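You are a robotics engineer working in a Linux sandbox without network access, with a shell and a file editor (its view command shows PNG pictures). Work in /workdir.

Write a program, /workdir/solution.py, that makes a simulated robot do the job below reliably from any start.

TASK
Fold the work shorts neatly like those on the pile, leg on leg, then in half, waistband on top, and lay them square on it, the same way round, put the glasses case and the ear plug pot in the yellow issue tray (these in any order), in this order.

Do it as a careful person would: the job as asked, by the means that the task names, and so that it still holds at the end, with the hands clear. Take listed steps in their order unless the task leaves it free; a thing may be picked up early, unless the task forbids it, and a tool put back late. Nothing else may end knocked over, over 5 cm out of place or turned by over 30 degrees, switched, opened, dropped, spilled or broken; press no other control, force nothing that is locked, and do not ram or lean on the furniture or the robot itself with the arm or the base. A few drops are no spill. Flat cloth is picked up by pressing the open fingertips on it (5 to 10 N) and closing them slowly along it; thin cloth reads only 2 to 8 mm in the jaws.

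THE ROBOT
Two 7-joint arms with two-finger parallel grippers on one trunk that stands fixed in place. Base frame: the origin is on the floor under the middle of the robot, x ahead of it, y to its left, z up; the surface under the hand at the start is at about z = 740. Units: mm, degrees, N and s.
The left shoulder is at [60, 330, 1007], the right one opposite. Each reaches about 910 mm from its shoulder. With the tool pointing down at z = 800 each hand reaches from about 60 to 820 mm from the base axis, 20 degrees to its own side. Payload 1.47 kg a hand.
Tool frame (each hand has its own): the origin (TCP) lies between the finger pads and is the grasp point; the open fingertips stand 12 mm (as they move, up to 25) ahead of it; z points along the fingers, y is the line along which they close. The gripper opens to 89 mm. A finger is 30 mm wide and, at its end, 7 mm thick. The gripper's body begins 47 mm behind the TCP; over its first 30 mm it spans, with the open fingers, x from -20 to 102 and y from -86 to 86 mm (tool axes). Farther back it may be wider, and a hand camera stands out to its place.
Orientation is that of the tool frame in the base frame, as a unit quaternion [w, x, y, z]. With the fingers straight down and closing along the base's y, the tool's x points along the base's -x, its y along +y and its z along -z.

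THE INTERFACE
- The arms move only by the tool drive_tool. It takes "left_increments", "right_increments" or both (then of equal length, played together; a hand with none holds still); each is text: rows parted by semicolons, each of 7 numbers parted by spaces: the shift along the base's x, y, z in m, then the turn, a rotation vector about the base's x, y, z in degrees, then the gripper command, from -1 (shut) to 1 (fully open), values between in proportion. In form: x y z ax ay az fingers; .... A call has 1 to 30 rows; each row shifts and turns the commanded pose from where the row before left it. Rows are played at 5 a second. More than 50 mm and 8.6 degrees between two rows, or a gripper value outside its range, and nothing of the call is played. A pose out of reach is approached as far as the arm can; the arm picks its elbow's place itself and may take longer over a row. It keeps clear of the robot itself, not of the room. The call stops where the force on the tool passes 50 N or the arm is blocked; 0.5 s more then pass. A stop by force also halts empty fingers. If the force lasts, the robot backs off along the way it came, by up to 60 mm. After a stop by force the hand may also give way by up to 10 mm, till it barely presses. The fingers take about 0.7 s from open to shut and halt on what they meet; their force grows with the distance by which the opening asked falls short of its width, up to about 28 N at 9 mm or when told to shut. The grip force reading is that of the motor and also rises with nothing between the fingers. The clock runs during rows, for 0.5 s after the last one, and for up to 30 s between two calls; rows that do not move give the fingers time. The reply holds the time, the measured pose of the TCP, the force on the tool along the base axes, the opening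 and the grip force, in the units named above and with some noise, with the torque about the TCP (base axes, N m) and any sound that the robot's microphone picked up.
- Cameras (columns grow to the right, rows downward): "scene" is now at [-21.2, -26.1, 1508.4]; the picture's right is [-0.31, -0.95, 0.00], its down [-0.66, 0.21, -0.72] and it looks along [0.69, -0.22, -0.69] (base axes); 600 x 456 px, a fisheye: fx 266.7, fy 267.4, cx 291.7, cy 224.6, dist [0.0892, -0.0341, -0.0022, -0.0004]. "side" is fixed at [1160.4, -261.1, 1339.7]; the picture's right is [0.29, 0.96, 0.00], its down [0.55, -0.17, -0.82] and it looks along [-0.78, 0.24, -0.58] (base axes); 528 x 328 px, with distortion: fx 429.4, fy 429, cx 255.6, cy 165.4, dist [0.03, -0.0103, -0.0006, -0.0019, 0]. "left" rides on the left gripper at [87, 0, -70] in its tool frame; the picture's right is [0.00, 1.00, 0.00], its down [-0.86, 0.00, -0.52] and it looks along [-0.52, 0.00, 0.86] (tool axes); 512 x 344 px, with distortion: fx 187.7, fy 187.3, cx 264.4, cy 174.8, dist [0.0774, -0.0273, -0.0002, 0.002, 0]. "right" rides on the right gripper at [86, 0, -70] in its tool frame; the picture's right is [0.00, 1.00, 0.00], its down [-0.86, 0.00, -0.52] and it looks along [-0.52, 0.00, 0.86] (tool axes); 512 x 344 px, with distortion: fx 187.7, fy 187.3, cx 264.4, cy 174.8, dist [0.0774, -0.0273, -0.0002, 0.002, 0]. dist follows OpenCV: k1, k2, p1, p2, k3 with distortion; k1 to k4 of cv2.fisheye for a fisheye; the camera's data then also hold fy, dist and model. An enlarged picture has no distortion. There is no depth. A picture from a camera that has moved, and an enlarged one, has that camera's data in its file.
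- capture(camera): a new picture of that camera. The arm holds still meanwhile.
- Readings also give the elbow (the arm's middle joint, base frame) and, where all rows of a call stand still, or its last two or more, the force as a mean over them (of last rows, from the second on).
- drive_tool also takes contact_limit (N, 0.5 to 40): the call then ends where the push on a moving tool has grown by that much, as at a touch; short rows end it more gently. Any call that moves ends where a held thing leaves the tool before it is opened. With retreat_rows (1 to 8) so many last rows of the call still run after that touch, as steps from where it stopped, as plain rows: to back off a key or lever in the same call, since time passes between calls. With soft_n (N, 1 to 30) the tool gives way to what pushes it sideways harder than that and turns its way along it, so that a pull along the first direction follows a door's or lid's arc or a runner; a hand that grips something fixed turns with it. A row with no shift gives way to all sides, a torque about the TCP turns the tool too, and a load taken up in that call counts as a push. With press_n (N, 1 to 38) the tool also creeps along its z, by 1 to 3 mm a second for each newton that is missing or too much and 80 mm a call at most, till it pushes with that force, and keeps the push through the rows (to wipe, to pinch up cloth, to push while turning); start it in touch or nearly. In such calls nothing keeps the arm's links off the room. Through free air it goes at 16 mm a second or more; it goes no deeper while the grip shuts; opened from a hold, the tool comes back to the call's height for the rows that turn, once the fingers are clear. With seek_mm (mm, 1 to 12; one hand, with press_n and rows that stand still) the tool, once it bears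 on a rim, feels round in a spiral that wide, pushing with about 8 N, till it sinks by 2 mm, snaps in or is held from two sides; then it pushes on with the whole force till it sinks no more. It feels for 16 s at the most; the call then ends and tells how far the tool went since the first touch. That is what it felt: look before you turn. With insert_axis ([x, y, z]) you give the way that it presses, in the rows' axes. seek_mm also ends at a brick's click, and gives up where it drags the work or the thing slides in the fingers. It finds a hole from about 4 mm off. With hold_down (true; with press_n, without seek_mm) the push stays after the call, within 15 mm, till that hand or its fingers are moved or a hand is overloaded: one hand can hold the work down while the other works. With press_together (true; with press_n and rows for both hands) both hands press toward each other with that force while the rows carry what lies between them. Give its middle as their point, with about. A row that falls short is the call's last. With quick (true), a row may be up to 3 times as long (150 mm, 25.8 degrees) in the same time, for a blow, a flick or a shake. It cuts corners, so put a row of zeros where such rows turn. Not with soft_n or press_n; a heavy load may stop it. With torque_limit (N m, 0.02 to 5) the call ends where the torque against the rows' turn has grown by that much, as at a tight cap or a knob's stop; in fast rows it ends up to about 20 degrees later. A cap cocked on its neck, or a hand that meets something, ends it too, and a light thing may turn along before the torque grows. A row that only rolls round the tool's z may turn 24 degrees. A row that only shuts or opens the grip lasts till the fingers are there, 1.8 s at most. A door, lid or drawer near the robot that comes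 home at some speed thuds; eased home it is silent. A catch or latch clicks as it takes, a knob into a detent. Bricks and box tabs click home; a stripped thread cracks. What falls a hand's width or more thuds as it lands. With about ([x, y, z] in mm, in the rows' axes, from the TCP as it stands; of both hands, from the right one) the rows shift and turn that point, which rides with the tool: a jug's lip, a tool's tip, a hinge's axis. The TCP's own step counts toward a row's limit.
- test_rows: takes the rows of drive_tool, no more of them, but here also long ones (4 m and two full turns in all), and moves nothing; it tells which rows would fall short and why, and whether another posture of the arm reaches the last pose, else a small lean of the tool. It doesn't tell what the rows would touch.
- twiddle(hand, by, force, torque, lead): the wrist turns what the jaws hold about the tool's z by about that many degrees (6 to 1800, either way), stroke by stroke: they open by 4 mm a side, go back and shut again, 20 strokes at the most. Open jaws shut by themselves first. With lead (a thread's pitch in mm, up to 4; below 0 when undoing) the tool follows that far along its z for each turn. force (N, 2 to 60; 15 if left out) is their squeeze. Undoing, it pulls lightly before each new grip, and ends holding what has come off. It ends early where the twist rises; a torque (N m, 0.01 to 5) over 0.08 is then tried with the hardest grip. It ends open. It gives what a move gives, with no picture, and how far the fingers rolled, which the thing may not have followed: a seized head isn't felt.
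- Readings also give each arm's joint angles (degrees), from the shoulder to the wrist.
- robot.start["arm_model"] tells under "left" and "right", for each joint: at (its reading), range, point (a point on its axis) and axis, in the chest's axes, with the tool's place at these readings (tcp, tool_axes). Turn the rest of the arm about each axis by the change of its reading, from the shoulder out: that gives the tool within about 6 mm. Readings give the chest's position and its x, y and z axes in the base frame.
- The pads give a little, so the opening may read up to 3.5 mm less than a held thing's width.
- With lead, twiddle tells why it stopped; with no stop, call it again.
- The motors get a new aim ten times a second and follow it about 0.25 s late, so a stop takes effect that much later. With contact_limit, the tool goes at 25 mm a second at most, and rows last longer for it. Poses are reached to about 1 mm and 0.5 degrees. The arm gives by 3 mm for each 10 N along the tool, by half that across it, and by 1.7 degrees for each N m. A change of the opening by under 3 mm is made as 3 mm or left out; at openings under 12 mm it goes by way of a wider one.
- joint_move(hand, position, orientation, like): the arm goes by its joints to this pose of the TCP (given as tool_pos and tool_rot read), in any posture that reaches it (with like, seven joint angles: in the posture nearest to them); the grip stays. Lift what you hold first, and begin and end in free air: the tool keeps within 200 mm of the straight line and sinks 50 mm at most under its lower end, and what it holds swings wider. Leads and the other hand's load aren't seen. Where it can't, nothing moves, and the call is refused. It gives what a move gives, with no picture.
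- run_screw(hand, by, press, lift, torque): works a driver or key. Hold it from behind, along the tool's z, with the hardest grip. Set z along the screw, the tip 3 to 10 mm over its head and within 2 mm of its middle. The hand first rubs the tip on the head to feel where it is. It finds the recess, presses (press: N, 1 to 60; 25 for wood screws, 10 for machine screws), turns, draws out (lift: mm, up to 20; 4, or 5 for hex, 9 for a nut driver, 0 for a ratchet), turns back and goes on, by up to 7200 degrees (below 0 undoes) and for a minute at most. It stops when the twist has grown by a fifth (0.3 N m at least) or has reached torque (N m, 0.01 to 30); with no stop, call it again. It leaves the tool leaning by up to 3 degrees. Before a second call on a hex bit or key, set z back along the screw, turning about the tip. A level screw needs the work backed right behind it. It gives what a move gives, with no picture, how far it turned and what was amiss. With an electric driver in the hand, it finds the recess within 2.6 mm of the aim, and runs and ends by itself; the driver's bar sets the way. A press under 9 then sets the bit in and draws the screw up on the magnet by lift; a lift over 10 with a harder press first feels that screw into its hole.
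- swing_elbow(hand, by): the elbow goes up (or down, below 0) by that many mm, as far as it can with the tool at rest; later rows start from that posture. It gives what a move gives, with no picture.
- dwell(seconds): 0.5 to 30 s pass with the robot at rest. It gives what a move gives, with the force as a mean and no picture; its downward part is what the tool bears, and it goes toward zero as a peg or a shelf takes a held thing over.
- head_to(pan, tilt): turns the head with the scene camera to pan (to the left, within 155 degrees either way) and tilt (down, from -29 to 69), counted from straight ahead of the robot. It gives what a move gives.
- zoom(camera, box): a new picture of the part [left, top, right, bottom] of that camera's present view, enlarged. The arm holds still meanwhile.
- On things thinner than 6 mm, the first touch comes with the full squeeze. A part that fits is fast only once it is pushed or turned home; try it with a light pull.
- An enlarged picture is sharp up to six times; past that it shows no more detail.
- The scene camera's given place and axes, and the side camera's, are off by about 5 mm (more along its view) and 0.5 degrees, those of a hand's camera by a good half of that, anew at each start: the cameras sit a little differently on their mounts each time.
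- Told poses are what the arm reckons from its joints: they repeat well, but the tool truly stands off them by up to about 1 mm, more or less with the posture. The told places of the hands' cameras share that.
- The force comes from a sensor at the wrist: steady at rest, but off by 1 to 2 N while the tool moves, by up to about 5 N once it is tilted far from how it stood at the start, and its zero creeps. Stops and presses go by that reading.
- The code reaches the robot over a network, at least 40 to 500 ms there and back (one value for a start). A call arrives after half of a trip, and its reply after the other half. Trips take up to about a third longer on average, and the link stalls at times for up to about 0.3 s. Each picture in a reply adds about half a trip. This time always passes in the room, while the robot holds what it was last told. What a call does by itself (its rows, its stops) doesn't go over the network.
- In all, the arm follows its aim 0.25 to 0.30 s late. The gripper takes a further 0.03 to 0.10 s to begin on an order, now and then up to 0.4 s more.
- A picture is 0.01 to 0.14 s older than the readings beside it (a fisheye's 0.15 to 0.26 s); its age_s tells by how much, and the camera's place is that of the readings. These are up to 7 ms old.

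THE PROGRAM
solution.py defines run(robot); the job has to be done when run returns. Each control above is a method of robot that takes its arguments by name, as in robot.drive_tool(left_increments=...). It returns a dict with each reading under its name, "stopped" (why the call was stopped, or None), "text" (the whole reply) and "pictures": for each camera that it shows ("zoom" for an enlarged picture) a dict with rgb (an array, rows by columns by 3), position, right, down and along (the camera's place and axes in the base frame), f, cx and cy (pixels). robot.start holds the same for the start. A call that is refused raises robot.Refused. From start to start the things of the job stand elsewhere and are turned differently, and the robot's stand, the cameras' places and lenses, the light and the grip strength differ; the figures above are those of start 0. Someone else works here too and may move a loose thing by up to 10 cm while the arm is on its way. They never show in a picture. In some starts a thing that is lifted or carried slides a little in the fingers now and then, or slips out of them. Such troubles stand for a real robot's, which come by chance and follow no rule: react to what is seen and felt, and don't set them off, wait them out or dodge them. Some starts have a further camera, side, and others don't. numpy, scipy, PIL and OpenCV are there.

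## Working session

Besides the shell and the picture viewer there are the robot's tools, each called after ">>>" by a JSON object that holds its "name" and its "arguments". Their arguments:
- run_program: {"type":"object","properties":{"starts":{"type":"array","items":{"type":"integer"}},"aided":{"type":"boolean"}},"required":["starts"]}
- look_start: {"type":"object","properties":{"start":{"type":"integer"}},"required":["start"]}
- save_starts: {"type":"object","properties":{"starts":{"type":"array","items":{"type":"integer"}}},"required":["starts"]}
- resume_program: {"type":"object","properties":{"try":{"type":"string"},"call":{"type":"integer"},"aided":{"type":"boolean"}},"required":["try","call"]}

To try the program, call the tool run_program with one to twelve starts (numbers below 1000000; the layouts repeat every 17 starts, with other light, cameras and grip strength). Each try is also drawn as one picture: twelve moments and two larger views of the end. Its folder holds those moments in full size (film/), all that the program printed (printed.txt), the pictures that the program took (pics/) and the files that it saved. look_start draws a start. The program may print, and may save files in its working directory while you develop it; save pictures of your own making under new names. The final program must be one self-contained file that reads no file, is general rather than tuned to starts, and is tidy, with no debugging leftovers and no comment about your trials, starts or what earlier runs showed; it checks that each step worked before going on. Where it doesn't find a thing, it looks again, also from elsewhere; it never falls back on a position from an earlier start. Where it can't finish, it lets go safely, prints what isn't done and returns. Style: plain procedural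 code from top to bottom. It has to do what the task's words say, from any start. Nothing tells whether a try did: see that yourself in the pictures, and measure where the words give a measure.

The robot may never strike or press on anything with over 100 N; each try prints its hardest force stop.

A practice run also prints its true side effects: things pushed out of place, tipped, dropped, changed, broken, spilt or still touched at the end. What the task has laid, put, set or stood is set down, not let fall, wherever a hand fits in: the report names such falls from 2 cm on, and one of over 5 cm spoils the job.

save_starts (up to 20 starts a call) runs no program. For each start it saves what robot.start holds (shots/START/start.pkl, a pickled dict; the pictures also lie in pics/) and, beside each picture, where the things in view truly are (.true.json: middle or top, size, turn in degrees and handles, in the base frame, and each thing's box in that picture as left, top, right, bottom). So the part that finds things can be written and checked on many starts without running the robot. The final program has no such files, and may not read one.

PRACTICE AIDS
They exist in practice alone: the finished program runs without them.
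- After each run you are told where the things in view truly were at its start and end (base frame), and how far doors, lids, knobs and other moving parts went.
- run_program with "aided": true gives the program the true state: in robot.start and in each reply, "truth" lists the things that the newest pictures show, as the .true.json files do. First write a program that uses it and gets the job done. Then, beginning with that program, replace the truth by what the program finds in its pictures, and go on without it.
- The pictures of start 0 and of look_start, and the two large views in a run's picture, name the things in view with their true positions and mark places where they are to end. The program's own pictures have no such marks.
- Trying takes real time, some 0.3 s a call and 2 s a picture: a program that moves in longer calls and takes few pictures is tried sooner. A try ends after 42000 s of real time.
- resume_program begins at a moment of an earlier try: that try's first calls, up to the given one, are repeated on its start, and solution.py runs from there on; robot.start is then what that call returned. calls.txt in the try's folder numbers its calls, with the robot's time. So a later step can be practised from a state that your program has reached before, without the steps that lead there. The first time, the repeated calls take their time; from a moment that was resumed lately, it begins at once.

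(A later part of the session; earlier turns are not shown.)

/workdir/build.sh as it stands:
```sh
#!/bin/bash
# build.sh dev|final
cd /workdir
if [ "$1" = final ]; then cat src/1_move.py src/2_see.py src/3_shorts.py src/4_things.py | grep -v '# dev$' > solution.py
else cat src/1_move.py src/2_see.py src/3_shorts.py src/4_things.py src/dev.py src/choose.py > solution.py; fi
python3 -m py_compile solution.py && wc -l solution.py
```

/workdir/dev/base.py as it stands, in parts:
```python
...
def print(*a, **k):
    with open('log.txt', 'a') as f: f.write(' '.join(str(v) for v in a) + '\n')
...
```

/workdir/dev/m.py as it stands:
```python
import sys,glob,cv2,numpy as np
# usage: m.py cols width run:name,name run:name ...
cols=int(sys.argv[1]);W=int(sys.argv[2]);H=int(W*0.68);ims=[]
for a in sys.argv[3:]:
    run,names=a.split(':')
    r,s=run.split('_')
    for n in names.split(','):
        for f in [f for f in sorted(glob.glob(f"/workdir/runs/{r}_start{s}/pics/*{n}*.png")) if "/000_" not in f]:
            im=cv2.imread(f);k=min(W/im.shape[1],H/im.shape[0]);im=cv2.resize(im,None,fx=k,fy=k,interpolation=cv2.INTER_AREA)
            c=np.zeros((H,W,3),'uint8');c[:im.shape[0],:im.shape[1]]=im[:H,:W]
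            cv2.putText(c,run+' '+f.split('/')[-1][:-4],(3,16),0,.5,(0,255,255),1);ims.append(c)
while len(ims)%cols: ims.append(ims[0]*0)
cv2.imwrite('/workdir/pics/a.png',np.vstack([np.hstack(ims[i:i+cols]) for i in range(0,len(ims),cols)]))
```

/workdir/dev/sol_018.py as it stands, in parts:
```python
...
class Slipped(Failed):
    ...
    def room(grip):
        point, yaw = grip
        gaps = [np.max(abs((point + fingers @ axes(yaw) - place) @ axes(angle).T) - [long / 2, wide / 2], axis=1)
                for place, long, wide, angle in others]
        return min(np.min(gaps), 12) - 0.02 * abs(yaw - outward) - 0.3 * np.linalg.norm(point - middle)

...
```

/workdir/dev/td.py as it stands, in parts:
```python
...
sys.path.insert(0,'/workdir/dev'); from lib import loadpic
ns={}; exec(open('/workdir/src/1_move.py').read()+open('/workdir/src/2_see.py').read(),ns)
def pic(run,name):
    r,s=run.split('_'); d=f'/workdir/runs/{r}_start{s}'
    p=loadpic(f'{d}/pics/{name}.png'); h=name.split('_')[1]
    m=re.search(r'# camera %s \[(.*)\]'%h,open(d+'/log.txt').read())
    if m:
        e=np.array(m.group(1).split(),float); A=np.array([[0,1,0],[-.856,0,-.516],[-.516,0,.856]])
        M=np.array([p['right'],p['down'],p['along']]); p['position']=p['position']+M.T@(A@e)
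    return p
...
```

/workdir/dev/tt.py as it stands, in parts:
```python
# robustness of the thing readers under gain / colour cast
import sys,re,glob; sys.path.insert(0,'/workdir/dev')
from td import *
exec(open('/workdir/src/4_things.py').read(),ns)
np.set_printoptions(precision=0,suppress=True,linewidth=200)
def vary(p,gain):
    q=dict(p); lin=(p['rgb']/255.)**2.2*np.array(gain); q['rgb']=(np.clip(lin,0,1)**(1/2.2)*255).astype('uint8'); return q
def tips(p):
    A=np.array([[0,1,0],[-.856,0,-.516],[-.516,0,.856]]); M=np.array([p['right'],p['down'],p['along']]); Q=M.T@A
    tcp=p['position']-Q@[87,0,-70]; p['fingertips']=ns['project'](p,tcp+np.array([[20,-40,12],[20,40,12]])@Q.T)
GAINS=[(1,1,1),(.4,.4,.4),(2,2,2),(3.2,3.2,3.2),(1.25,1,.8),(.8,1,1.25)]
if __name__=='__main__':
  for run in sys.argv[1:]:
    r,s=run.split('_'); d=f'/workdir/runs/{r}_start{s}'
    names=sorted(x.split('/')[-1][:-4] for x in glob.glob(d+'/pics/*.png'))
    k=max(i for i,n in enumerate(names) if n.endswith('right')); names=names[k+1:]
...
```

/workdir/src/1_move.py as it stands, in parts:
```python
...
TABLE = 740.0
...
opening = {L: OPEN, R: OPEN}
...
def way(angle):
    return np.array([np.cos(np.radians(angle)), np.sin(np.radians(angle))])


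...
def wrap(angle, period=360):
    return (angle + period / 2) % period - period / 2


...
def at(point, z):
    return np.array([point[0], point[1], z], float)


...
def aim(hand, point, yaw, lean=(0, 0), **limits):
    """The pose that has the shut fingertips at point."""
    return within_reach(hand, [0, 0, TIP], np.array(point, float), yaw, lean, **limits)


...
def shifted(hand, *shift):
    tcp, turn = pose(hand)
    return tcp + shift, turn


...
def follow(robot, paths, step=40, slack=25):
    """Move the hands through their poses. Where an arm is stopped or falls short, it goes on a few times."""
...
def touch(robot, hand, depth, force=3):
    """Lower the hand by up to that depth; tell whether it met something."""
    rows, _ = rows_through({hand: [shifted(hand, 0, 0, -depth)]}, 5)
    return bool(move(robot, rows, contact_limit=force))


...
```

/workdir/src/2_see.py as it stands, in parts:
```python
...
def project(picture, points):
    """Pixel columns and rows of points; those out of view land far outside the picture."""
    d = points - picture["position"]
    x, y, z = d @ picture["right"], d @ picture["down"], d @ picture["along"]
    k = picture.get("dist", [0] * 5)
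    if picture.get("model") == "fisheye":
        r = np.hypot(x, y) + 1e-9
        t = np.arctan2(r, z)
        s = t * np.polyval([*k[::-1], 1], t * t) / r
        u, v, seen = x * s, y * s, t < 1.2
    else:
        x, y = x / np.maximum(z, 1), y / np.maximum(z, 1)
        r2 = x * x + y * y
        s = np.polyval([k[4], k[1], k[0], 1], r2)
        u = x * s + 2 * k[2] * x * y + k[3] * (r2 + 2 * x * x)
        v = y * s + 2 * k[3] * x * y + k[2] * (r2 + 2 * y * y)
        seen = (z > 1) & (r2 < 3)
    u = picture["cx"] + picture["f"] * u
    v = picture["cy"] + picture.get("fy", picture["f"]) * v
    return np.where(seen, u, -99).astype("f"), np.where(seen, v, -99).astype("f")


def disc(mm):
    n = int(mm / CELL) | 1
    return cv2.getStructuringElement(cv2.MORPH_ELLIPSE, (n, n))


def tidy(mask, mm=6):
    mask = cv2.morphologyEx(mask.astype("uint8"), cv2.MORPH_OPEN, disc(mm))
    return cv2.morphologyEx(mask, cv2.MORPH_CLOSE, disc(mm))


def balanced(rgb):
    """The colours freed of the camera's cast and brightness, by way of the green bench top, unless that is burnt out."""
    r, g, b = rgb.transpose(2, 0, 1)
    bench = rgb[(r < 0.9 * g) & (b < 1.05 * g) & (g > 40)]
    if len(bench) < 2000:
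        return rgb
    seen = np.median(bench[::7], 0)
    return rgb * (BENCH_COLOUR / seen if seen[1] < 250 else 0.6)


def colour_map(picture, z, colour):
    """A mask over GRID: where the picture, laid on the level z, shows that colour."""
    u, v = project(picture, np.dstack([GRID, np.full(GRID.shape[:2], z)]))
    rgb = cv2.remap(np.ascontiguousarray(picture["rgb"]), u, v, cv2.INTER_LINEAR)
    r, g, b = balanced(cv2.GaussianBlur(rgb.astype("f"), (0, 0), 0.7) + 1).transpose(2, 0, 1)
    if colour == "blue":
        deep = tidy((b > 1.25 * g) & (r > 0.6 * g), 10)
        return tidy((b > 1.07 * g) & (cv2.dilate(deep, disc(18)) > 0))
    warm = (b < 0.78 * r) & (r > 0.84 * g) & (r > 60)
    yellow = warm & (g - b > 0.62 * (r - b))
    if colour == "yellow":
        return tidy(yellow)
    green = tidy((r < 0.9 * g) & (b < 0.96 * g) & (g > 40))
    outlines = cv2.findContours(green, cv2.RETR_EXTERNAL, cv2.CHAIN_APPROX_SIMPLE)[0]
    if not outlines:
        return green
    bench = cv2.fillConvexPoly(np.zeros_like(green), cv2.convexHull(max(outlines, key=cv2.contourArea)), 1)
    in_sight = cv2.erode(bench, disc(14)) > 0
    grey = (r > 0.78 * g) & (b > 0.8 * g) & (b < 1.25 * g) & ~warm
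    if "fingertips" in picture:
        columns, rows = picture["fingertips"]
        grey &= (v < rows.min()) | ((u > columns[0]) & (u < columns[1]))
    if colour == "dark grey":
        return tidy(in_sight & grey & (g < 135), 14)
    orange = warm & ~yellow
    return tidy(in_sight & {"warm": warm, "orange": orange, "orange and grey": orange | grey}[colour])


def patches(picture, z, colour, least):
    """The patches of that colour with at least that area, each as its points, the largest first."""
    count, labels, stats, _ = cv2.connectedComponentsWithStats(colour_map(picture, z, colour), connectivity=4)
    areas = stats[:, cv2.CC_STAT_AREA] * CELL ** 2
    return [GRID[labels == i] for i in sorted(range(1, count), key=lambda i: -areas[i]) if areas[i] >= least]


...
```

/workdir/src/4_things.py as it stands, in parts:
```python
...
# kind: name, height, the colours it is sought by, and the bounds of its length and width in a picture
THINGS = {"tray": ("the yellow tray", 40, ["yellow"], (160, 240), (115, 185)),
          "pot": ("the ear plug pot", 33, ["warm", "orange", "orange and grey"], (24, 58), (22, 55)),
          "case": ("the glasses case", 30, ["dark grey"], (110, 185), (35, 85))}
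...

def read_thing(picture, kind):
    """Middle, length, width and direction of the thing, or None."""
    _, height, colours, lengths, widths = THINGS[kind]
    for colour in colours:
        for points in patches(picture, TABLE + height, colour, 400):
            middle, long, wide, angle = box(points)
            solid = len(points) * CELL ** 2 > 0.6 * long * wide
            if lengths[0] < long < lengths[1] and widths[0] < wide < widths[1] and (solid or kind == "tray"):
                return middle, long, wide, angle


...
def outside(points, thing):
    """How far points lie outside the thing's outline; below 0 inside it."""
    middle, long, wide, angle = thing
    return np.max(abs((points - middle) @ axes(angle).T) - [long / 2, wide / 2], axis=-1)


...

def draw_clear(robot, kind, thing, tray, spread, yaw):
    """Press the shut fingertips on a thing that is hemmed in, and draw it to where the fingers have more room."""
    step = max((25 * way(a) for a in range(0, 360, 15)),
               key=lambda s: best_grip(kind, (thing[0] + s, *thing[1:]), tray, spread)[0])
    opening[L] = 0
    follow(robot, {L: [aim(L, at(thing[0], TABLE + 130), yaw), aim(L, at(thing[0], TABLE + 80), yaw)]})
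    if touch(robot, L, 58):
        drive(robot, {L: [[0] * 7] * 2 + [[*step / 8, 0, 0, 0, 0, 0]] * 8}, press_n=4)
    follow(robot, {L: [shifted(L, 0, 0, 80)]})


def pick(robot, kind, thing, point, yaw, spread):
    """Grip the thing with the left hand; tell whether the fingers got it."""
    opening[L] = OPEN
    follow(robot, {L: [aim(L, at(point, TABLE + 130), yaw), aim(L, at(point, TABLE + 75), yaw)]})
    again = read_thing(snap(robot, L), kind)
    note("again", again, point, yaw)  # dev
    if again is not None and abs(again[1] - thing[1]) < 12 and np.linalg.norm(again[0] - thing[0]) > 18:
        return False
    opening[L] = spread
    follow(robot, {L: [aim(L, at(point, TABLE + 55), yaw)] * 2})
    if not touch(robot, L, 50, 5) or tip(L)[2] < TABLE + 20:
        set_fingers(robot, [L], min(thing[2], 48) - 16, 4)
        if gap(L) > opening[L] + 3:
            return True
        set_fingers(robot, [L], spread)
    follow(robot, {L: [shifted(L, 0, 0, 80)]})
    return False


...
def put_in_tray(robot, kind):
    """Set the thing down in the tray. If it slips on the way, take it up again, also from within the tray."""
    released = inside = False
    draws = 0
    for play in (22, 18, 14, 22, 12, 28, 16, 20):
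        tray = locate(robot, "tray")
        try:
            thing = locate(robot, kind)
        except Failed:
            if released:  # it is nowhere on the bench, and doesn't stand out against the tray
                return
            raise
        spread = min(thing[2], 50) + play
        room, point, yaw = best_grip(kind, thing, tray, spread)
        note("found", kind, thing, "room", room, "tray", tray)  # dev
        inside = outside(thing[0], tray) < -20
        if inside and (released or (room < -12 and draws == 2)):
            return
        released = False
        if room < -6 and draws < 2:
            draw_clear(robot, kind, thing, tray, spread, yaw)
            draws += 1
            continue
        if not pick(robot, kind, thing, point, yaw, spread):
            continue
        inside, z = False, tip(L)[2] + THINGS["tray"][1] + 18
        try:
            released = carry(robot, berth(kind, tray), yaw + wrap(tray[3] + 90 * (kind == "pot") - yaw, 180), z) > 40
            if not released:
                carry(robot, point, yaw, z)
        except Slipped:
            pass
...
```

View /workdir/pics/a.png

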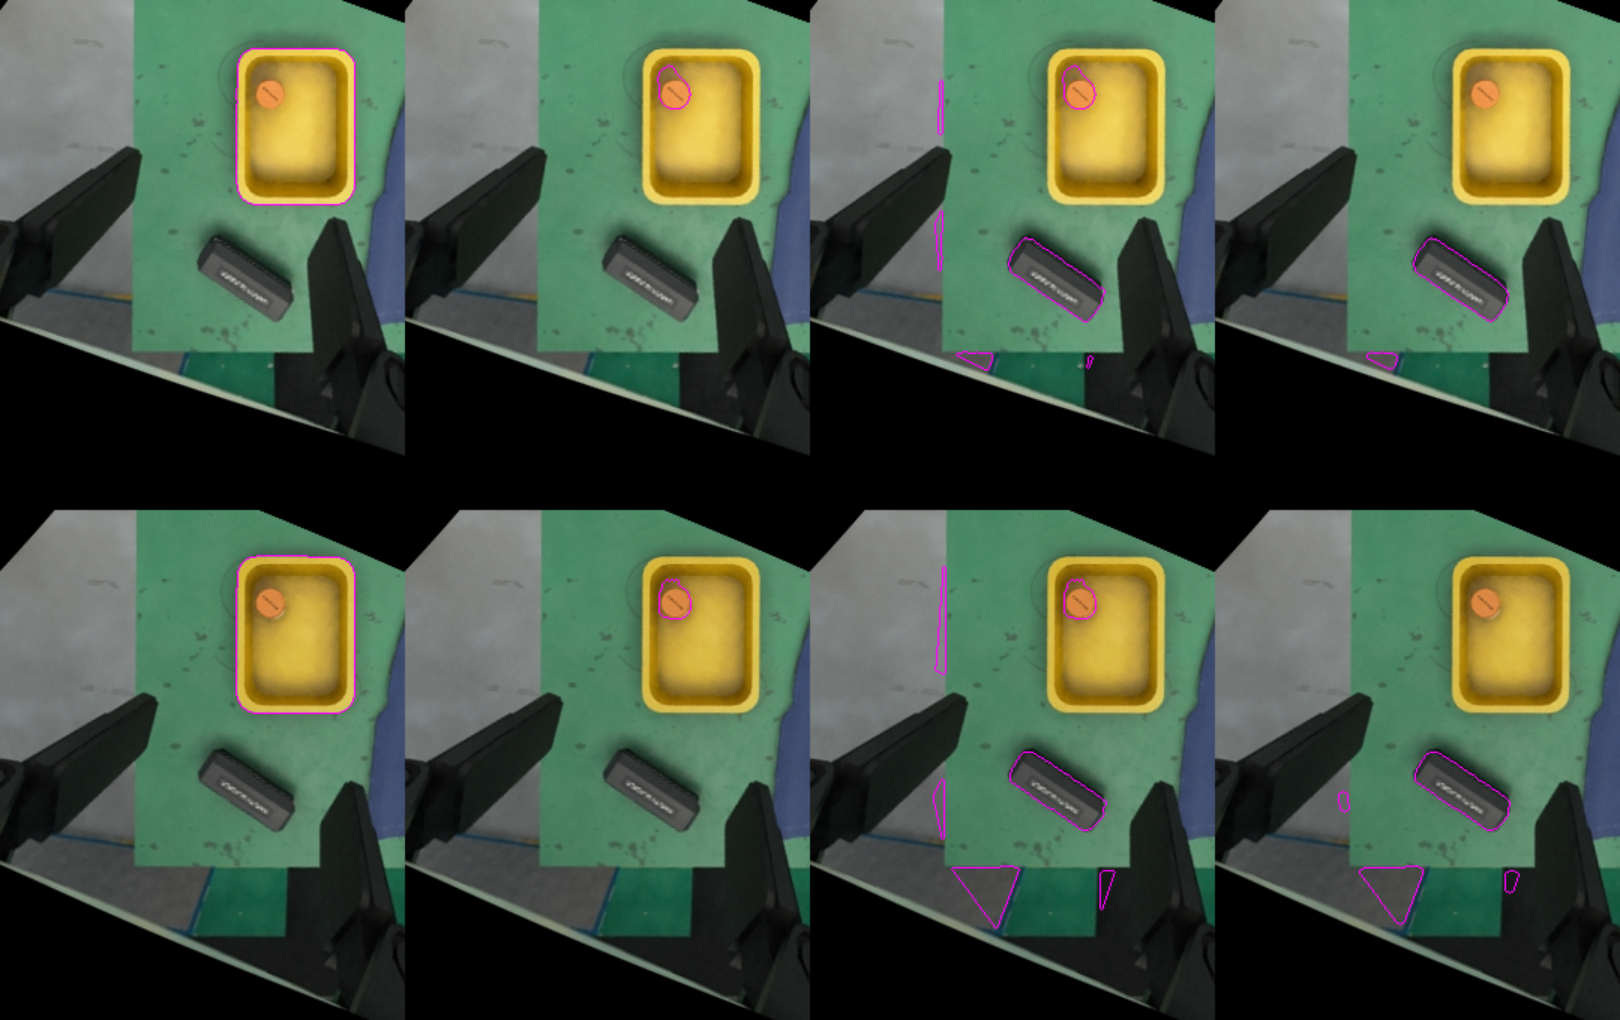

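```bash
cd /workdir && cp src/2_see.py dev/2_see_old.py && cp src/4_things.py dev/4_things_old.py && ls runs && cat > dev/lid.py <<'E'
import sys; sys.path.insert(0,'/workdir/dev')
from tt import *
import os
G=ns['GRID']
for d in sorted(glob.glob('/workdir/runs/01[89]_*')+glob.glob('/workdir/runs/02[01]_*')):
    run=os.path.basename(d).replace('_start','_'); out=[]
    for f in sorted(glob.glob(d+'/pics/*_left.png'))[-14:]:
        p=pic(run,os.path.basename(f)[:-4])
        if p['position'][2]<1000: continue
        tips(p); tray=ns['read_thing'](p,'tray')
        if tray is None: continue
        u,v=ns['project'](p,np.dstack([G,np.full(G.shape[:2],773.)])); rgb=cv2.remap(p['rgb'],u,v,cv2.INTER_LINEAR)
        r,g,b=ns['balanced'](cv2.GaussianBlur(rgb.astype('f'),(0,0),.7)+1).transpose(2,0,1)
        q=(g-b)/np.maximum(r-b,1); ins=(ns['outside'](G,tray)<-8)&(b<.78*r)&(r>.84*g)&(r>60)
        qq=np.sort(q[ins]); out.append((qq[150],qq[270],qq[380],qq[450],np.median(qq)))
        if len(out)==2: break
    if out: print(run,' | '.join(' '.join('%.2f'%x for x in o) for o in out))
E
python3 dev/lid.py
```

```text
003_start1
004_start1
005_start1
005_start12
005_start14
006_start1
006_start12
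006_start14
007_start1
008_start12
008_start14
009_start1
009_start12
009_start14
009_start2
010_start0
010_start1
010_start11
010_start12
010_start15
010_start16
010_start3
010_start4
010_start6
010_start7
010_start8
010_start9
011_start10
011_start11
011_start12
011_start6
012_start1
012_start12
012_start13
012_start5
012_start6
013_start1
013_start12
013_start13
013_start5
013_start6
013_start8
014_start1
014_start12
014_start6
014_start8
015_start0
015_start1
015_start11
015_start12
015_start13
015_start15
015_start16
015_start2
015_start4
015_start6
015_start8
015_start9
016_start1
016_start11
016_start12
016_start13
016_start2
016_start4
016_start6
016_start8
017_start17
017_start20
017_start22
017_start23
017_start24
017_start26
017_start27
017_start28
017_start29
017_start31
017_start32
017_start33
018_start20
018_start23
018_start26
018_start28
018_start33
018_start35
018_start36
018_start38
018_start42
018_start46
018_start47
018_start48
019_start28
019_start35
019_start51
019_start53
019_start54
019_start55
019_start56
019_start58
019_start59
019_start60
020_start51
020_start53
020_start54
020_start55
020_start56
020_start58
020_start59
020_start60
020_start63
020_start67
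021_start50
021_start51
021_start54
021_start55
021_start59
021_start63
021_start67
018_20 0.61 0.64 0.67 0.68 0.77 | 0.61 0.64 0.68 0.69 0.77
018_23 0.68 0.68 0.68 0.68 0.73 | 0.69 0.69 0.70 0.70 0.73
018_26 0.67 0.69 0.70 0.71 0.99 | 0.70 0.72 0.73 0.73 1.01
018_28 0.56 0.60 0.66 0.67 0.75 | 0.64 0.66 0.67 0.68 0.77
018_33 0.50 0.55 0.67 0.69 0.74 | 0.46 0.53 0.65 0.67 0.73
018_35 0.68 0.69 0.69 0.69 0.73 | 0.44 0.51 0.64 0.65 0.72
018_36 0.71 0.72 0.72 0.72 0.80 | 0.68 0.70 0.70 0.71 0.80
018_38 0.70 0.71 0.71 0.71 0.76 | 0.69 0.69 0.69 0.70 0.74
018_42 0.68 0.68 0.69 0.69 0.72 | 0.44 0.51 0.65 0.67 0.71
018_46 0.68 0.68 0.68 0.68 0.73 | 0.66 0.66 0.66 0.67 0.71
018_47 0.68 0.68 0.68 0.68 0.70 | 0.68 0.68 0.68 0.69 0.72
018_48 0.69 0.69 0.70 0.70 0.75 | 0.68 0.68 0.68 0.68 0.71
019_28 0.67 0.68 0.68 0.68 0.79 | 0.70 0.71 0.71 0.71 0.87
019_35 0.61 0.62 0.62 0.63 0.66 | 0.67 0.67 0.68 0.68 0.71
019_51 0.66 0.67 0.67 0.67 0.71 | 0.61 0.64 0.65 0.66 0.70
019_53 0.71 0.72 0.72 0.72 0.75 | 0.69 0.70 0.70 0.71 0.74
019_54 0.57 0.63 0.64 0.65 0.69 | 0.60 0.64 0.65 0.65 0.70
019_55 0.46 0.51 0.62 0.66 0.72 | 0.45 0.50 0.61 0.65 0.70
019_56 0.65 0.66 0.66 0.67 0.69 | 0.41 0.48 0.61 0.62 0.69
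019_58 0.45 0.48 0.60 0.63 0.69 | 0.51 0.54 0.60 0.62 0.70
019_59 0.44 0.51 0.63 0.66 0.72 | 0.45 0.50 0.63 0.66 0.72
019_60 0.42 0.46 0.55 0.58 0.67 | 0.41 0.45 0.53 0.57 0.66
020_51 0.67 0.68 0.69 0.69 0.72 | 0.61 0.64 0.65 0.66 0.70
020_53 0.45 0.52 0.68 0.71 0.75 | 0.45 0.55 0.69 0.70 0.74
020_54 0.63 0.65 0.66 0.66 0.69 | 0.64 0.65 0.66 0.66 0.68
020_55 0.44 0.48 0.60 0.64 0.70 | 0.44 0.48 0.61 0.65 0.71
020_56 0.41 0.48 0.60 0.63 0.69 | 0.42 0.49 0.60 0.61 0.69
020_58 0.45 0.48 0.60 0.62 0.69 | 0.51 0.53 0.60 0.62 0.70
020_59 0.49 0.52 0.63 0.65 0.71 | 0.51 0.53 0.62 0.65 0.71
020_60 0.60 0.64 0.66 0.67 0.70 | 0.60 0.64 0.66 0.67 0.70
020_63 0.59 0.62 0.63 0.64 0.65 | 0.41 0.46 0.59 0.61 0.68
020_67 0.45 0.49 0.63 0.66 0.71 | 0.42 0.47 0.62 0.65 0.70
021_50 0.42 0.49 0.62 0.63 0.70 | 0.42 0.49 0.61 0.63 0.70
021_51 0.58 0.63 0.66 0.66 0.70 | 0.60 0.64 0.65 0.66 0.70
021_54 0.45 0.50 0.61 0.62 0.69 | 0.43 0.51 0.60 0.61 0.69
021_55 0.44 0.51 0.62 0.64 0.70 | 0.44 0.49 0.60 0.62 0.70
021_59 0.45 0.49 0.61 0.64 0.71 | 0.48 0.51 0.62 0.65 0.71
021_63 0.41 0.47 0.59 0.61 0.68 | 0.42 0.49 0.60 0.61 0.69
021_67 0.42 0.47 0.61 0.65 0.70 | 0.41 0.47 0.61 0.65 0.70
```

```bash
cd /workdir && python3 - <<'E'
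p='src/2_see.py'; s=open(p).read()
s=s.replace("(g - b > 0.62 * (r - b))","(g - b > 0.58 * (r - b))")
s=s.replace("green = tidy((r < 0.9 * g) & (b < 0.96 * g) & (g > 40))","green = tidy((r > 0.42 * g) & (r < 0.9 * g) & (b < 0.96 * g) & (g > 40))")
s=s.replace('''    orange = warm & ~yellow
''','''    orange = warm & ~yellow
    grey &= cv2.dilate(tidy(in_sight & orange), disc(70)) > 0
''')
open(p,'w').write(s)
E
cat > dev/reg.py <<'E'
import sys,os,pickle; sys.path.insert(0,'/workdir/dev')
from tt import *
from multiprocessing import Pool
def mk(see,things):
    n={}; exec(open('/workdir/src/1_move.py').read()+open(see).read()+open(things).read(),n); return n
old=mk('/workdir/dev/2_see_old.py','/workdir/dev/4_things_old.py'); new=mk('/workdir/src/2_see.py','/workdir/src/4_things.py')
def one(d):
    run=os.path.basename(d).replace('_start','_'); out=[]; n=0
    fs=sorted(glob.glob(d+'/pics/*.png'))
    if '/018' in d: fs=fs[max(i for i,f in enumerate(fs) if f.endswith('right.png'))+1:]
    for f in [f for f in fs if f.endswith(('left.png','scene.png')) and '/000_' not in f][:16]:
        name=os.path.basename(f)[:-4]; p=pic(run,name)
        if name.endswith('left'): tips(p)
        for k in ('tray','pot','case'):
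            a,b=old['read_thing'](p,k),new['read_thing'](p,k); n+=a is not None
            if (a is None)!=(b is None) or (a is not None and np.linalg.norm(a[0]-b[0])>4):
                out.append('%s %s %s z%d old %s new %s'%(run,name,k,p['position'][2],a and np.hstack(a),b and np.hstack(b)))
    return n,out
if __name__=='__main__':
    ds=sorted(sum([glob.glob('/workdir/runs/%s_*'%r) for r in sys.argv[1:]],[]))
    with Pool(2) as P:
        res=P.map(one,ds)
    for n,o in res:
        for l in o: print(l)
    print(sum(n for n,_ in res))
E
time python3 dev/reg.py 018 020 021
```

```text
018_20 120_left pot z1054 old [628. 157.  40.  26.  45.] new None
018_20 123_left pot z1048 old [630. 155.  37.  26.  45.] new None
018_20 135_left pot z1055 old [630. 155.  41.  31.  42.] new None
018_26 131_scene pot z1488 old None new [589. 205.  54.  40.  18.]
018_36 123_left pot z1049 old [681. 252.  38.  30.  59.] new None
018_36 144_left pot z1045 old [683. 245.  42.  39.  45.] new None
018_46 104_left tray z1051 old None new [263. 208. 168. 143. -51.]
018_46 128_left tray z1051 old None new [267. 207. 168. 145. -53.]
018_47 099_left pot z1062 old [355.  88.  48.  34.   0.] new [355.  94.  48.  46.   0.]
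018_47 140_left pot z1062 old None new [682. 148.  42.  42. -90.]
018_47 142_left pot z1052 old None new [681. 148.  42.  40. -90.]
020_51 034_left pot z909 old [705. 148.  29.  23. -45.] new [699. 159.  50.  33. -45.]
020_51 071_left pot z1049 old None new [729. 133.  40.  24.   0.]
020_54 034_left tray z909 old [592. 114. 202. 150.   0.] new [586. 114. 214. 150.   0.]
020_54 047_left pot z1060 old [635. 147.  52.  44.   0.] new [630. 147.  39.  38.  18.]
020_54 049_left pot z1053 old None new [635. 149.  41.  38.  11.]
020_54 054_left pot z1058 old [637. 150.  55.  43.   9.] new [631. 148.  40.  38.  14.]
020_56 031_left pot z1052 old None new [632. 150.  42.  42. -90.]
020_58 029_left pot z1059 old [690. 147.  54.  44.   0.] new [685. 148.  44.  42.   0.]
020_58 031_left pot z1053 old [691. 152.  58.  44.  36.] new [686. 148.  42.  40.  45.]
020_58 051_left pot z1059 old None new [685. 147.  44.  44.  45.]
020_58 068_left pot z1058 old None new [605.  92.  46.  44. -90.]
020_60 032_left pot z1053 old [579. 126.  48.  42.   0.] new [574. 127.  40.  38. -90.]
020_60 050_left pot z1052 old [597. 203.  52.  40.   0.] new [590. 201.  39.  38.  -4.]
020_63 046_left pot z1059 old None new [735.  98.  44.  42.   0.]
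020_63 048_left pot z1054 old None new [734.  98.  42.  42. -90.]
020_63 056_left tray z1049 old [271. 206. 170. 147. -55.] new [309. 212. 210. 120. -90.]
021_50 029_left pot z1059 old [630. 243.  54.  44.   0.] new [624. 242.  42.  42.  45.]
021_50 031_left pot z1053 old None new [626. 242.  42.  40.  45.]
021_50 036_left pot z1058 old [628. 246.  56.  45.  42.] new [624. 242.  42.  42.  45.]
021_50 054_left pot z1060 old [626. 246.  54.  45.  56.] new [624. 242.  42.  42.  45.]
021_51 046_left pot z1058 old [732.  74.  43.  22.  83.] new [746.  71.  43.  41.  -9.]
021_51 056_left pot z1061 old [738.  70.  41.  29. -83.] new [755.  70.  44.  38.   0.]
021_51 069_left pot z1052 old [758.  93.  56.  38. -90.] new [759.  97.  38.  38.  84.]
021_51 071_left pot z919 old [756.  90.  53.  40.  87.] new [756.  99.  38.  36.   0.]
021_54 031_left pot z1052 old [537. 128.  52.  42.   0.] new [542. 128.  42.  40. -45.]
021_54 047_left pot z1059 old [640. 147.  53.  43.  45.] new [636. 143.  43.  40.  45.]
021_54 049_left pot z1051 old None new [637. 143.  40.  40. -90.]
021_54 054_left pot z1060 old [639. 147.  56.  45.  42.] new [636. 144.  42.  42. -90.]
021_55 055_left pot z1059 old None new [731. 195.  44.  42.  45.]
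021_55 073_left pot z1059 old None new [731. 189.  56.  44. -90.]
021_55 076_left pot z1049 old None new [731. 190.  54.  44. -90.]
021_63 046_left pot z1061 old [740.  99.  54.  44.   0.] new [735.  99.  44.  44. -90.]
021_63 049_left pot z1053 old [385. 238.  49.  25.  63.] new [735.  99.  44.  40.   0.]
021_63 063_left pot z1053 old [376. 242.  50.  26. -90.] new [734.  99.  42.  40.   0.]
021_63 074_left pot z1060 old [741. 100.  56.  46.   0.] new [735. 100.  44.  42.   0.]
995
real	2m11.745s
user	3m5.017s
sys	0m45.455s
```

```bash
cd /workdir && python3 dev/m.py 3 560 018_46:104_left,128_left 020_63:056_left 018_20:123_left 018_36:144_left 021_55:076_left
```

```text
(no output)
```

View /workdir/pics/a.png

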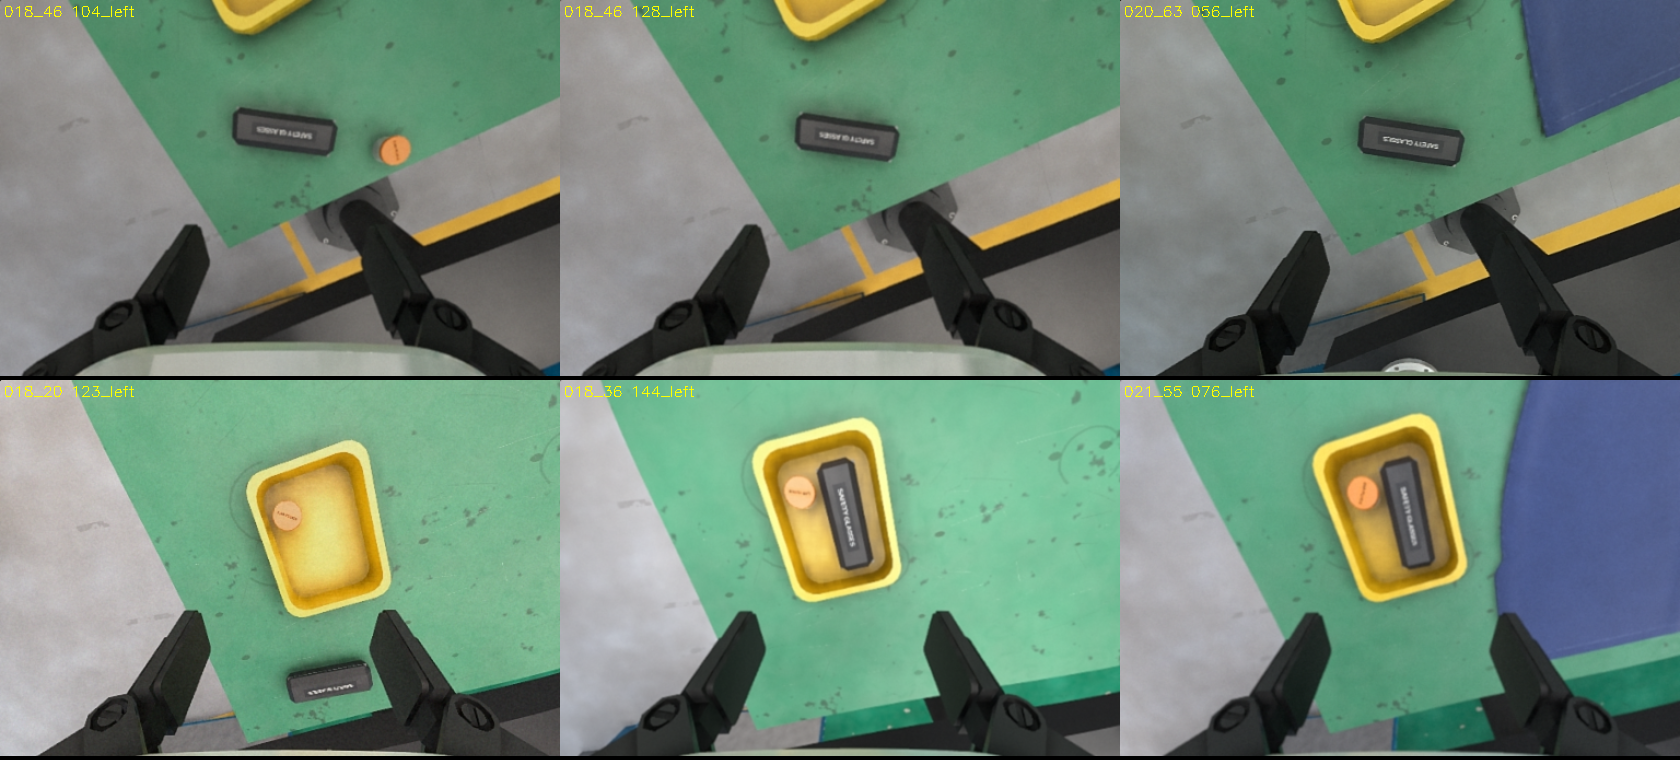

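```bash
cd /workdir && python3 - <<'E'
p='src/2_see.py'; s=open(p).read()
a=s.index("    warm = (b < 0.78 * r)"); b=s.index("def patches")
s=s[:a]+'''    green = tidy((r > 0.42 * g) & (r < 0.9 * g) & (b < 0.96 * g) & (g > 40))
    outlines = cv2.findContours(green, cv2.RETR_EXTERNAL, cv2.CHAIN_APPROX_SIMPLE)[0]
    if not outlines:
        return green
    hull = cv2.fillConvexPoly(np.zeros_like(green), cv2.convexHull(max(outlines, key=cv2.contourArea)), 1)
    on_bench = cv2.erode(hull, disc(14)) > 0
    warm = on_bench & (b < 0.78 * r) & (r > 0.84 * g) & (r > 60)
    grey = on_bench & (r > 0.78 * g) & (b > 0.8 * g) & (b < 1.25 * g) & ~warm
    if "fingertips" in picture:
        columns, rows = picture["fingertips"]
        grey &= (v < rows.min()) | ((u > columns[0]) & (u < columns[1]))
    if colour == "dark grey":
        return tidy(grey & (g < 135), 14)
    hue = (g - b) / np.maximum(r - b, 1)
    orange = warm & (hue < 0.62)
    if colour == "orange and grey":
        return tidy(orange | (grey & (cv2.dilate(tidy(orange), disc(70)) > 0)))
    return tidy({"warm": warm, "yellow": warm & (hue > 0.58), "orange": orange, "deep orange": warm & (hue < 0.56)}[colour])


'''+s[b:]
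open(p,'w').write(s)
p='src/4_things.py'; s=open(p).read()
s=s.replace('["warm", "orange", "orange and grey"]','["warm", "deep orange", "orange", "orange and grey"]')
a=s.index("def draw_clear"); b=s.index("def pick(")
s=s[:a]+'''def push_clear(robot, case, tray, yaw):
    """Push a case that lies against the tray, or on its rim, along its length to where the fingers have room."""
    out = way(case[3]) * np.copysign(1, way(case[3]) @ (case[0] - tray[0]))
    start = case[0] - (case[1] / 2 + 20) * out
    z = TABLE + (14 if outside(start, tray) > 10 else THINGS["tray"][1] + 6)
    opening[L] = 0
    yaw = 180 + wrap(yaw - 90, 180)
    follow(robot, {L: [aim(L, at(start, TABLE + 130), yaw), aim(L, at(start, TABLE + 85), yaw)]})
    if not touch(robot, L, TABLE + 85 - z):
        follow(robot, {L: [shifted(L, *85 * out, 0), shifted(L, *75 * out, 0)]}, 10)
    follow(robot, {L: [shifted(L, 0, 0, 90)]})


'''+s[b:]
s=s.replace('''    draws = 0
    for play in (22, 18, 14, 22, 12, 28, 16, 20):
''','''    for attempt, play in enumerate((22, 16, 20, 14, 18, 12, 28, 16, 20)):
''')
s=s.replace('''        if inside and (released or (room < -12 and draws == 2)):
            return
        released = False
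        if room < -6 and draws < 2:
            draw_clear(robot, kind, thing, tray, spread, yaw)
            draws += 1
            continue
''','''        if inside and (released or room < -12):
            return
        released = False
        if attempt % 2 and kind == "case" and room < -6 and not inside:
            push_clear(robot, thing, tray, yaw)
            continue
''')
open(p,'w').write(s)
E
time python3 dev/reg.py 018 020 021 | grep -v "pot z1... old None" ; ./build.sh dev && python3 dev/mock.py
```

```text
018_20 114_left tray z892 old [592. 117. 198. 144.   0.] new None
018_23 114_left tray z901 old [540.  66. 202. 154.   0.] new None
018_26 114_left tray z896 old [541. 166. 200. 147.   2.] new None
018_28 115_left tray z892 old [589.  66. 201. 151.   1.] new None
018_33 111_left tray z892 old [590. 213. 202. 152.   0.] new None
018_33 126_left tray z905 old [585. 212. 200. 150.   0.] new None
018_33 136_left tray z906 old [585. 212. 200. 150.   0.] new None
018_35 140_left tray z889 old [541. 265. 200. 152.   0.] new None
018_36 114_left tray z891 old [638. 218. 202. 156.  -1.] new [640. 238. 198. 118.   0.]
018_38 113_left tray z895 old [690. 165. 202. 152.   0.] new None
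018_42 123_left tray z891 old [591. 214. 200. 146.   0.] new None
018_42 144_left tray z890 old [598. 214. 186. 150.   0.] new None
018_46 115_left tray z897 old [691.  65. 200. 152.   0.] new None
018_47 099_left pot z1062 old [355.  88.  48.  34.   0.] new [355.  94.  48.  46.   0.]
018_47 112_left tray z897 old [641. 114. 200. 150.   0.] new None
018_48 112_left tray z894 old [540.  64. 202. 154.   0.] new None
018_48 133_left tray z895 old [531.  65. 184. 152.   0.] new None
020_51 034_left tray z909 old [690. 116. 202. 150.   0.] new None
020_51 040_left tray z898 old [690. 115. 202. 152.   0.] new None
020_53 033_left tray z909 old [643. 219. 203. 144.   2.] new None
020_53 047_left tray z910 old [635. 219. 188. 152.   0.] new None
020_53 054_left tray z899 old [645. 216. 200. 150.   0.] new None
020_54 034_left tray z909 old [592. 114. 202. 150.   0.] new None
020_54 040_left tray z899 old [591. 113. 200. 152.   0.] new None
020_55 017_left tray z909 old [648. 165. 160. 124.  88.] new None
020_55 036_left tray z909 old [691. 166. 208. 158.   0.] new None
020_55 048_left tray z911 old [691. 166. 208. 158.   0.] new None
020_56 022_left tray z899 old [589. 116. 204. 154.   0.] new None
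020_58 023_left tray z897 old [639. 113. 200. 152.   0.] new None
020_58 029_left pot z1059 old [690. 147.  54.  44.   0.] new [685. 147.  44.  40.   0.]
020_58 031_left pot z1053 old [691. 152.  58.  44.  36.] new [687. 149.  40.  39.  45.]
020_58 056_left tray z909 old [629. 114. 176. 150.   0.] new None
020_59 023_left tray z897 old [588. 215. 202. 152.   0.] new None
020_59 055_left tray z1049 old None new [541. 217. 168. 115.  81.]
020_60 041_left tray z898 old [541. 162. 204. 154.   0.] new None
020_63 056_left tray z1049 old [271. 206. 170. 147. -55.] new None
020_67 023_left tray z898 old [591. 216. 208. 154.   0.] new None
020_67 039_left tray z909 old [592. 214. 208. 157.  -1.] new None
020_67 051_left tray z910 old [593. 215. 208. 156.   0.] new None
021_50 023_left tray z898 old [588. 218. 202. 150.   0.] new None
021_50 029_left pot z1059 old [630. 243.  54.  44.   0.] new [625. 242.  42.  40.  45.]
021_50 036_left pot z1058 old [628. 246.  56.  45.  42.] new [625. 242.  42.  40.  45.]
021_50 041_left tray z909 old [583. 217. 200. 152.   0.] new None
021_50 054_left pot z1060 old [626. 246.  54.  45.  56.] new [625. 242.  42.  40.  45.]
021_54 040_left tray z898 old [591. 113. 200. 152.   0.] new None
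021_54 047_left pot z1059 old [640. 147.  53.  43.  45.] new [636. 144.  42.  40.  45.]
021_54 054_left pot z1060 old [639. 147.  56.  45.  42.] new [636. 143.  42.  40.   0.]
021_55 017_left tray z910 old [648. 165. 160. 124.  88.] new None
021_55 036_left tray z910 old [669. 165. 168. 156.   0.] new None
021_55 043_left tray z898 old [689. 166. 208. 158.   0.] new None
021_59 023_left tray z898 old [588. 215. 202. 152.   0.] new None
021_63 046_left pot z1061 old [740.  99.  54.  44.   0.] new [735.  99.  44.  40.   0.]
021_63 049_left pot z1053 old [385. 238.  49.  25.  63.] new [734. 100.  42.  40.  45.]
021_63 063_left pot z1053 old [376. 242.  50.  26. -90.] new [734. 100.  42.  40.  45.]
021_63 074_left pot z1060 old [741. 100.  56.  46.   0.] new [736.  99.  42.  40.   0.]
021_67 023_left tray z898 old [591. 217. 208. 156.   0.] new None
021_67 061_left tray z910 old [591. 214. 205. 160.  -2.] new None
995
937 solution.py
Done: the shorts lie folded on the pile, and the pot and the case are in the tray.
real	1m55.508s
user	2m45.453s
sys	0m45.063s
```

```bash
cd /workdir && cat > dev/sz.py <<'E'
import sys,os; sys.path.insert(0,'/workdir/dev')
from reg import *
def one(d):
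    run=os.path.basename(d).replace('_start','_'); out=[]
    fs=sorted(glob.glob(d+'/pics/*.png'))
    if '/018' in d or '/017' in d: fs=fs[max(i for i,f in enumerate(fs) if f.endswith('right.png'))+1:]
    sc=[i for i,f in enumerate(fs) if f.endswith('scene.png') and '/000_' not in f]
    if not sc: return ''
    i=sc[1] if len(sc)>1 and sc[1]==sc[0]+1 else sc[0]
    s=run
    for f in fs[i:i+2]:
        name=os.path.basename(f)[:-4]; p=pic(run,name)
        if name.endswith('left'): tips(p)
        s+=' | '+name[4]
        for g in GAINS:
            t=new['read_thing'](vary(p,g),'tray'); s+=' -' if t is None else ' %dx%d'%t[1:3]
    return s
with Pool(2) as P: print('\n'.join(x for x in P.map(one,sorted(glob.glob('/workdir/runs/01[78]_*')+glob.glob('/workdir/runs/020_*'))) if x))
E
python3 dev/sz.py
```

```text
017_17 | s 234x158 234x158 234x158 236x160 234x158 234x158 | l 204x152 204x152 202x152 204x156 204x152 204x152
017_22 | s 228x158 228x158 227x157 224x158 227x157 228x158 | l 201x151 201x151 201x153 203x148 201x151 202x152
017_24 | s 234x160 234x160 233x159 236x160 234x160 234x160 | l 201x151 202x152 199x149 195x144 200x152 200x152
017_26 | s 224x158 224x158 223x158 224x158 224x158 222x158 | l 199x149 200x150 - - 203x153 190x142
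017_27 | s 234x160 234x160 234x160 234x160 234x160 234x160 | l 202x152 202x152 200x150 192x144 200x152 202x152
017_29 | s 229x157 229x157 229x157 230x158 229x157 229x157 | l 203x153 204x154 202x154 204x154 204x154 204x154
017_31 | s 226x158 226x158 226x158 225x157 226x158 226x158 | l 202x152 202x152 202x152 202x152 202x152 202x152
017_32 | s 224x156 224x156 223x155 216x152 224x156 223x157 | l 204x154 204x154 201x151 185x143 204x154 204x154
017_33 | s 227x159 227x159 227x159 223x157 227x159 227x159 | l 204x154 204x154 204x152 202x150 204x154 204x154
018_20 | s 222x158 222x158 222x158 222x158 222x158 222x158 | l 202x152 202x152 194x144 184x134 200x150 202x152
018_23 | s 222x158 222x158 221x157 221x157 221x157 222x158 | l 201x153 201x153 202x154 202x150 201x153 201x153
018_26 | s 222x158 222x158 222x158 222x156 222x158 222x156 | l 199x146 198x144 - - 204x156 190x140
018_28 | s 228x158 228x158 228x158 228x158 227x157 228x158 | l 202x148 202x148 198x142 - 202x144 202x148
018_33 | s 230x160 229x159 229x159 229x159 230x160 229x159 | l 204x154 204x154 204x154 202x148 204x154 204x154
018_35 | s 226x162 226x164 226x162 226x162 226x164 226x162 | l 202x154 202x154 202x154 202x147 202x154 202x154
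018_36 | s 227x159 228x160 227x159 230x160 228x160 227x159 | l 199x149 199x149 192x138 - 200x150 199x149
018_38 | s 237x161 237x161 238x162 238x162 238x162 238x162 | l 204x154 204x154 201x153 202x154 204x154 204x154
018_42 | s 230x160 230x160 230x160 230x160 230x160 230x160 | l 203x154 203x154 202x152 198x148 201x151 203x154
018_46 | s 236x160 236x160 236x160 234x158 236x160 236x160 | l 202x154 202x154 202x154 202x154 202x154 202x154
018_47 | s 230x160 232x160 229x159 230x160 230x160 230x160 | l 204x154 203x153 204x154 201x153 204x154 203x153
018_48 | s 223x157 224x158 223x157 220x154 223x157 223x157 | l 204x154 204x154 204x152 198x144 204x154 204x154
020_51 | s 236x160 236x160 236x160 234x158 236x160 236x160 | l 204x152 204x152 204x152 200x146 204x152 204x152
020_53 | s 229x161 232x162 232x162 232x162 232x162 231x161 | l 204x154 204x154 204x154 204x154 204x154 204x154
020_54 | s 226x158 226x158 226x158 226x158 226x158 226x158 | l 202x154 202x154 202x154 202x154 202x154 202x154
020_55 | s 234x160 234x160 234x160 234x162 233x161 232x160 | l 204x156 204x156 203x155 204x156 204x156 204x156
020_56 | s 233x163 233x163 233x163 233x163 233x163 233x163 | l 204x154 204x154 204x154 203x153 204x154 204x154
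020_58 | s 232x158 232x158 232x160 234x158 232x160 232x158 | l 204x154 204x154 204x154 203x153 204x154 204x154
020_59 | s 228x160 228x160 228x160 228x160 228x160 228x160 | l 204x154 204x154 203x153 204x154 204x156 204x154
020_60 | s 223x159 223x159 223x159 223x159 225x159 223x159 | l 204x156 204x156 204x156 204x156 204x156 204x156
020_63 | s 232x160 234x159 234x159 234x160 234x159 232x160 | l 206x156 206x156 205x155 205x155 206x156 206x156
020_67 | s 224x160 224x160 224x160 224x160 224x160 224x160 | l 208x156 208x156 208x156 208x154 208x156 208x156
```

```bash
cd /workdir && sed -i 's/\["yellow"\], (160, 240), (115, 185))/["yellow"], (182, 265), (130, 185))/' src/4_things.py && cat > dev/br.py <<'E'
import sys,os; sys.path.insert(0,'/workdir/dev')
from reg import *
for run in ('018_26','018_28','018_36'):
    d='/workdir/runs/'+run.replace('_','_start'); fs=sorted(glob.glob(d+'/pics/*.png')); fs=fs[max(i for i,f in enumerate(fs) if f.endswith('right.png'))+1:]
    for f in fs[:9]:
        name=os.path.basename(f)[:-4]; p=pic(run,name)
        if name.endswith('left'): tips(p)
        s='%s %s z%d %s'%(run,name,p['position'][2],np.median(p['rgb'][20:160,330:450].reshape(-1,3),0))
        for k in ('tray','pot','case'):
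            s+=' | '+k
            for g in (1,1.2,1.4,1.7,2):
                t=new['read_thing'](vary(p,(g,g,g)),k); s+=' -' if t is None else ' %dx%d'%t[1:3]
        print(s)
E
python3 dev/br.py
```

```text
018_26 099_scene z1488 [ 79. 124. 111.] | tray 222x158 222x156 222x158 222x158 222x158 | pot 46x43 46x43 46x43 46x43 46x43 | case 138x48 138x48 139x48 139x48 139x48
018_26 101_left z1060 [198. 255. 243.] | tray 199x146 192x142 192x142 - - | pot 40x28 40x28 - - - | case 135x53 135x53 136x53 132x53 120x53
018_26 103_left z1050 [188. 255. 230.] | tray - - - - - | pot 37x28 - - - - | case 136x48 136x48 136x48 - -
018_26 106_left z1052 [173. 255. 215.] | tray 193x152 190x146 - - - | pot 40x38 38x37 37x32 - - | case 135x49 135x48 135x49 135x48 135x49
018_26 108_left z910 [191. 255. 236.] | tray - - - - - | pot 40x38 40x38 38x38 38x38 - | case - - - - -
018_26 114_left z896 [255. 254. 117.] | tray - - - - - | pot - - - - - | case - - - - -
018_26 121_left z1059 [185. 255. 227.] | tray 200x150 198x144 192x144 - - | pot - - - - - | case 135x52 135x52 136x52 136x52 133x52
018_26 123_left z1053 [170. 254. 208.] | tray 198x150 198x152 195x149 192x144 190x143 | pot - - - - - | case 135x51 137x53 137x53 136x53 136x53
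018_26 125_left z1137 [189. 255. 232.] | tray 200x150 194x147 191x144 - - | pot - - - - - | case 136x51 136x51 136x51 136x52 136x52
018_28 100_scene z1489 [ 90. 144. 117.] | tray 228x158 227x157 228x158 228x158 228x158 | pot 46x44 46x44 46x44 46x44 46x44 | case 139x55 140x55 140x55 140x55 140x55
018_28 102_left z1057 [143. 208. 159.] | tray 202x148 202x144 200x142 194x142 198x142 | pot 44x31 43x31 42x30 31x27 30x26 | case 131x52 131x52 130x52 131x52 132x53
018_28 104_left z1048 [151. 219. 168.] | tray - - - - - | pot 40x38 40x38 38x35 41x38 - | case 135x57 136x57 135x57 139x59 139x57
018_28 107_left z1050 [128. 181. 142.] | tray - - - - - | pot 38x38 38x38 38x38 37x34 - | case 135x50 135x50 135x50 135x50 135x50
018_28 109_left z907 [133. 190. 146.] | tray - - - - - | pot 40x40 40x40 40x40 40x40 40x40 | case 134x46 134x46 134x46 134x46 134x46
018_28 115_left z892 [248. 200.  94.] | tray - - - - - | pot - - - - - | case - - - - -
018_28 122_left z1056 [133. 194. 148.] | tray 202x150 202x148 202x144 200x144 194x142 | pot 34x28 - - - - | case 124x53 123x52 123x52 123x52 123x52
018_28 124_left z1051 [139. 203. 154.] | tray 202x152 200x149 194x146 192x144 194x144 | pot - - - - - | case - - - - -
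018_28 126_left z1135 [139. 203. 155.] | tray 202x152 196x149 196x146 194x140 196x146 | pot - - - - - | case 136x55 136x57 136x55 136x55 141x54
018_36 099_scene z1488 [ 85. 136. 106.] | tray 227x159 228x160 228x160 227x159 227x159 | pot 46x44 48x43 46x44 48x43 46x44 | case 137x53 138x53 139x53 138x53 138x53
018_36 101_left z1055 [133. 208. 167.] | tray 199x149 200x150 200x148 193x143 192x138 | pot 43x40 43x40 43x40 43x40 43x40 | case 136x48 135x48 135x48 135x48 136x49
018_36 103_left z1046 [134. 207. 167.] | tray - - - - - | pot 40x40 40x40 40x40 40x40 40x40 | case 133x48 133x48 133x48 133x48 134x51
018_36 105_left z1048 [127. 199. 160.] | tray - - - - - | pot 40x40 40x40 40x38 40x38 35x35 | case 133x47 134x47 134x47 134x47 135x48
018_36 108_left z907 [115. 166. 120.] | tray - - - - - | pot 41x40 41x40 41x40 42x38 42x38 | case 129x52 129x52 129x52 129x52 130x52
018_36 114_left z891 [124. 194. 156.] | tray - - - - - | pot - - - - - | case - - - - -
018_36 121_left z1056 [144. 223. 180.] | tray 200x150 200x148 194x144 191x141 192x138 | pot - - - - - | case 137x48 137x48 137x48 137x49 137x49
018_36 123_left z1049 [135. 209. 168.] | tray 202x152 200x152 198x152 193x143 190x144 | pot 39x32 - - - - | case 138x52 138x52 138x51 140x52 139x52
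018_36 125_left z1056 [141. 219. 176.] | tray 200x150 200x150 196x144 194x144 191x137 | pot - - - - - | case 136x49 136x49 136x49 136x50 136x49
```

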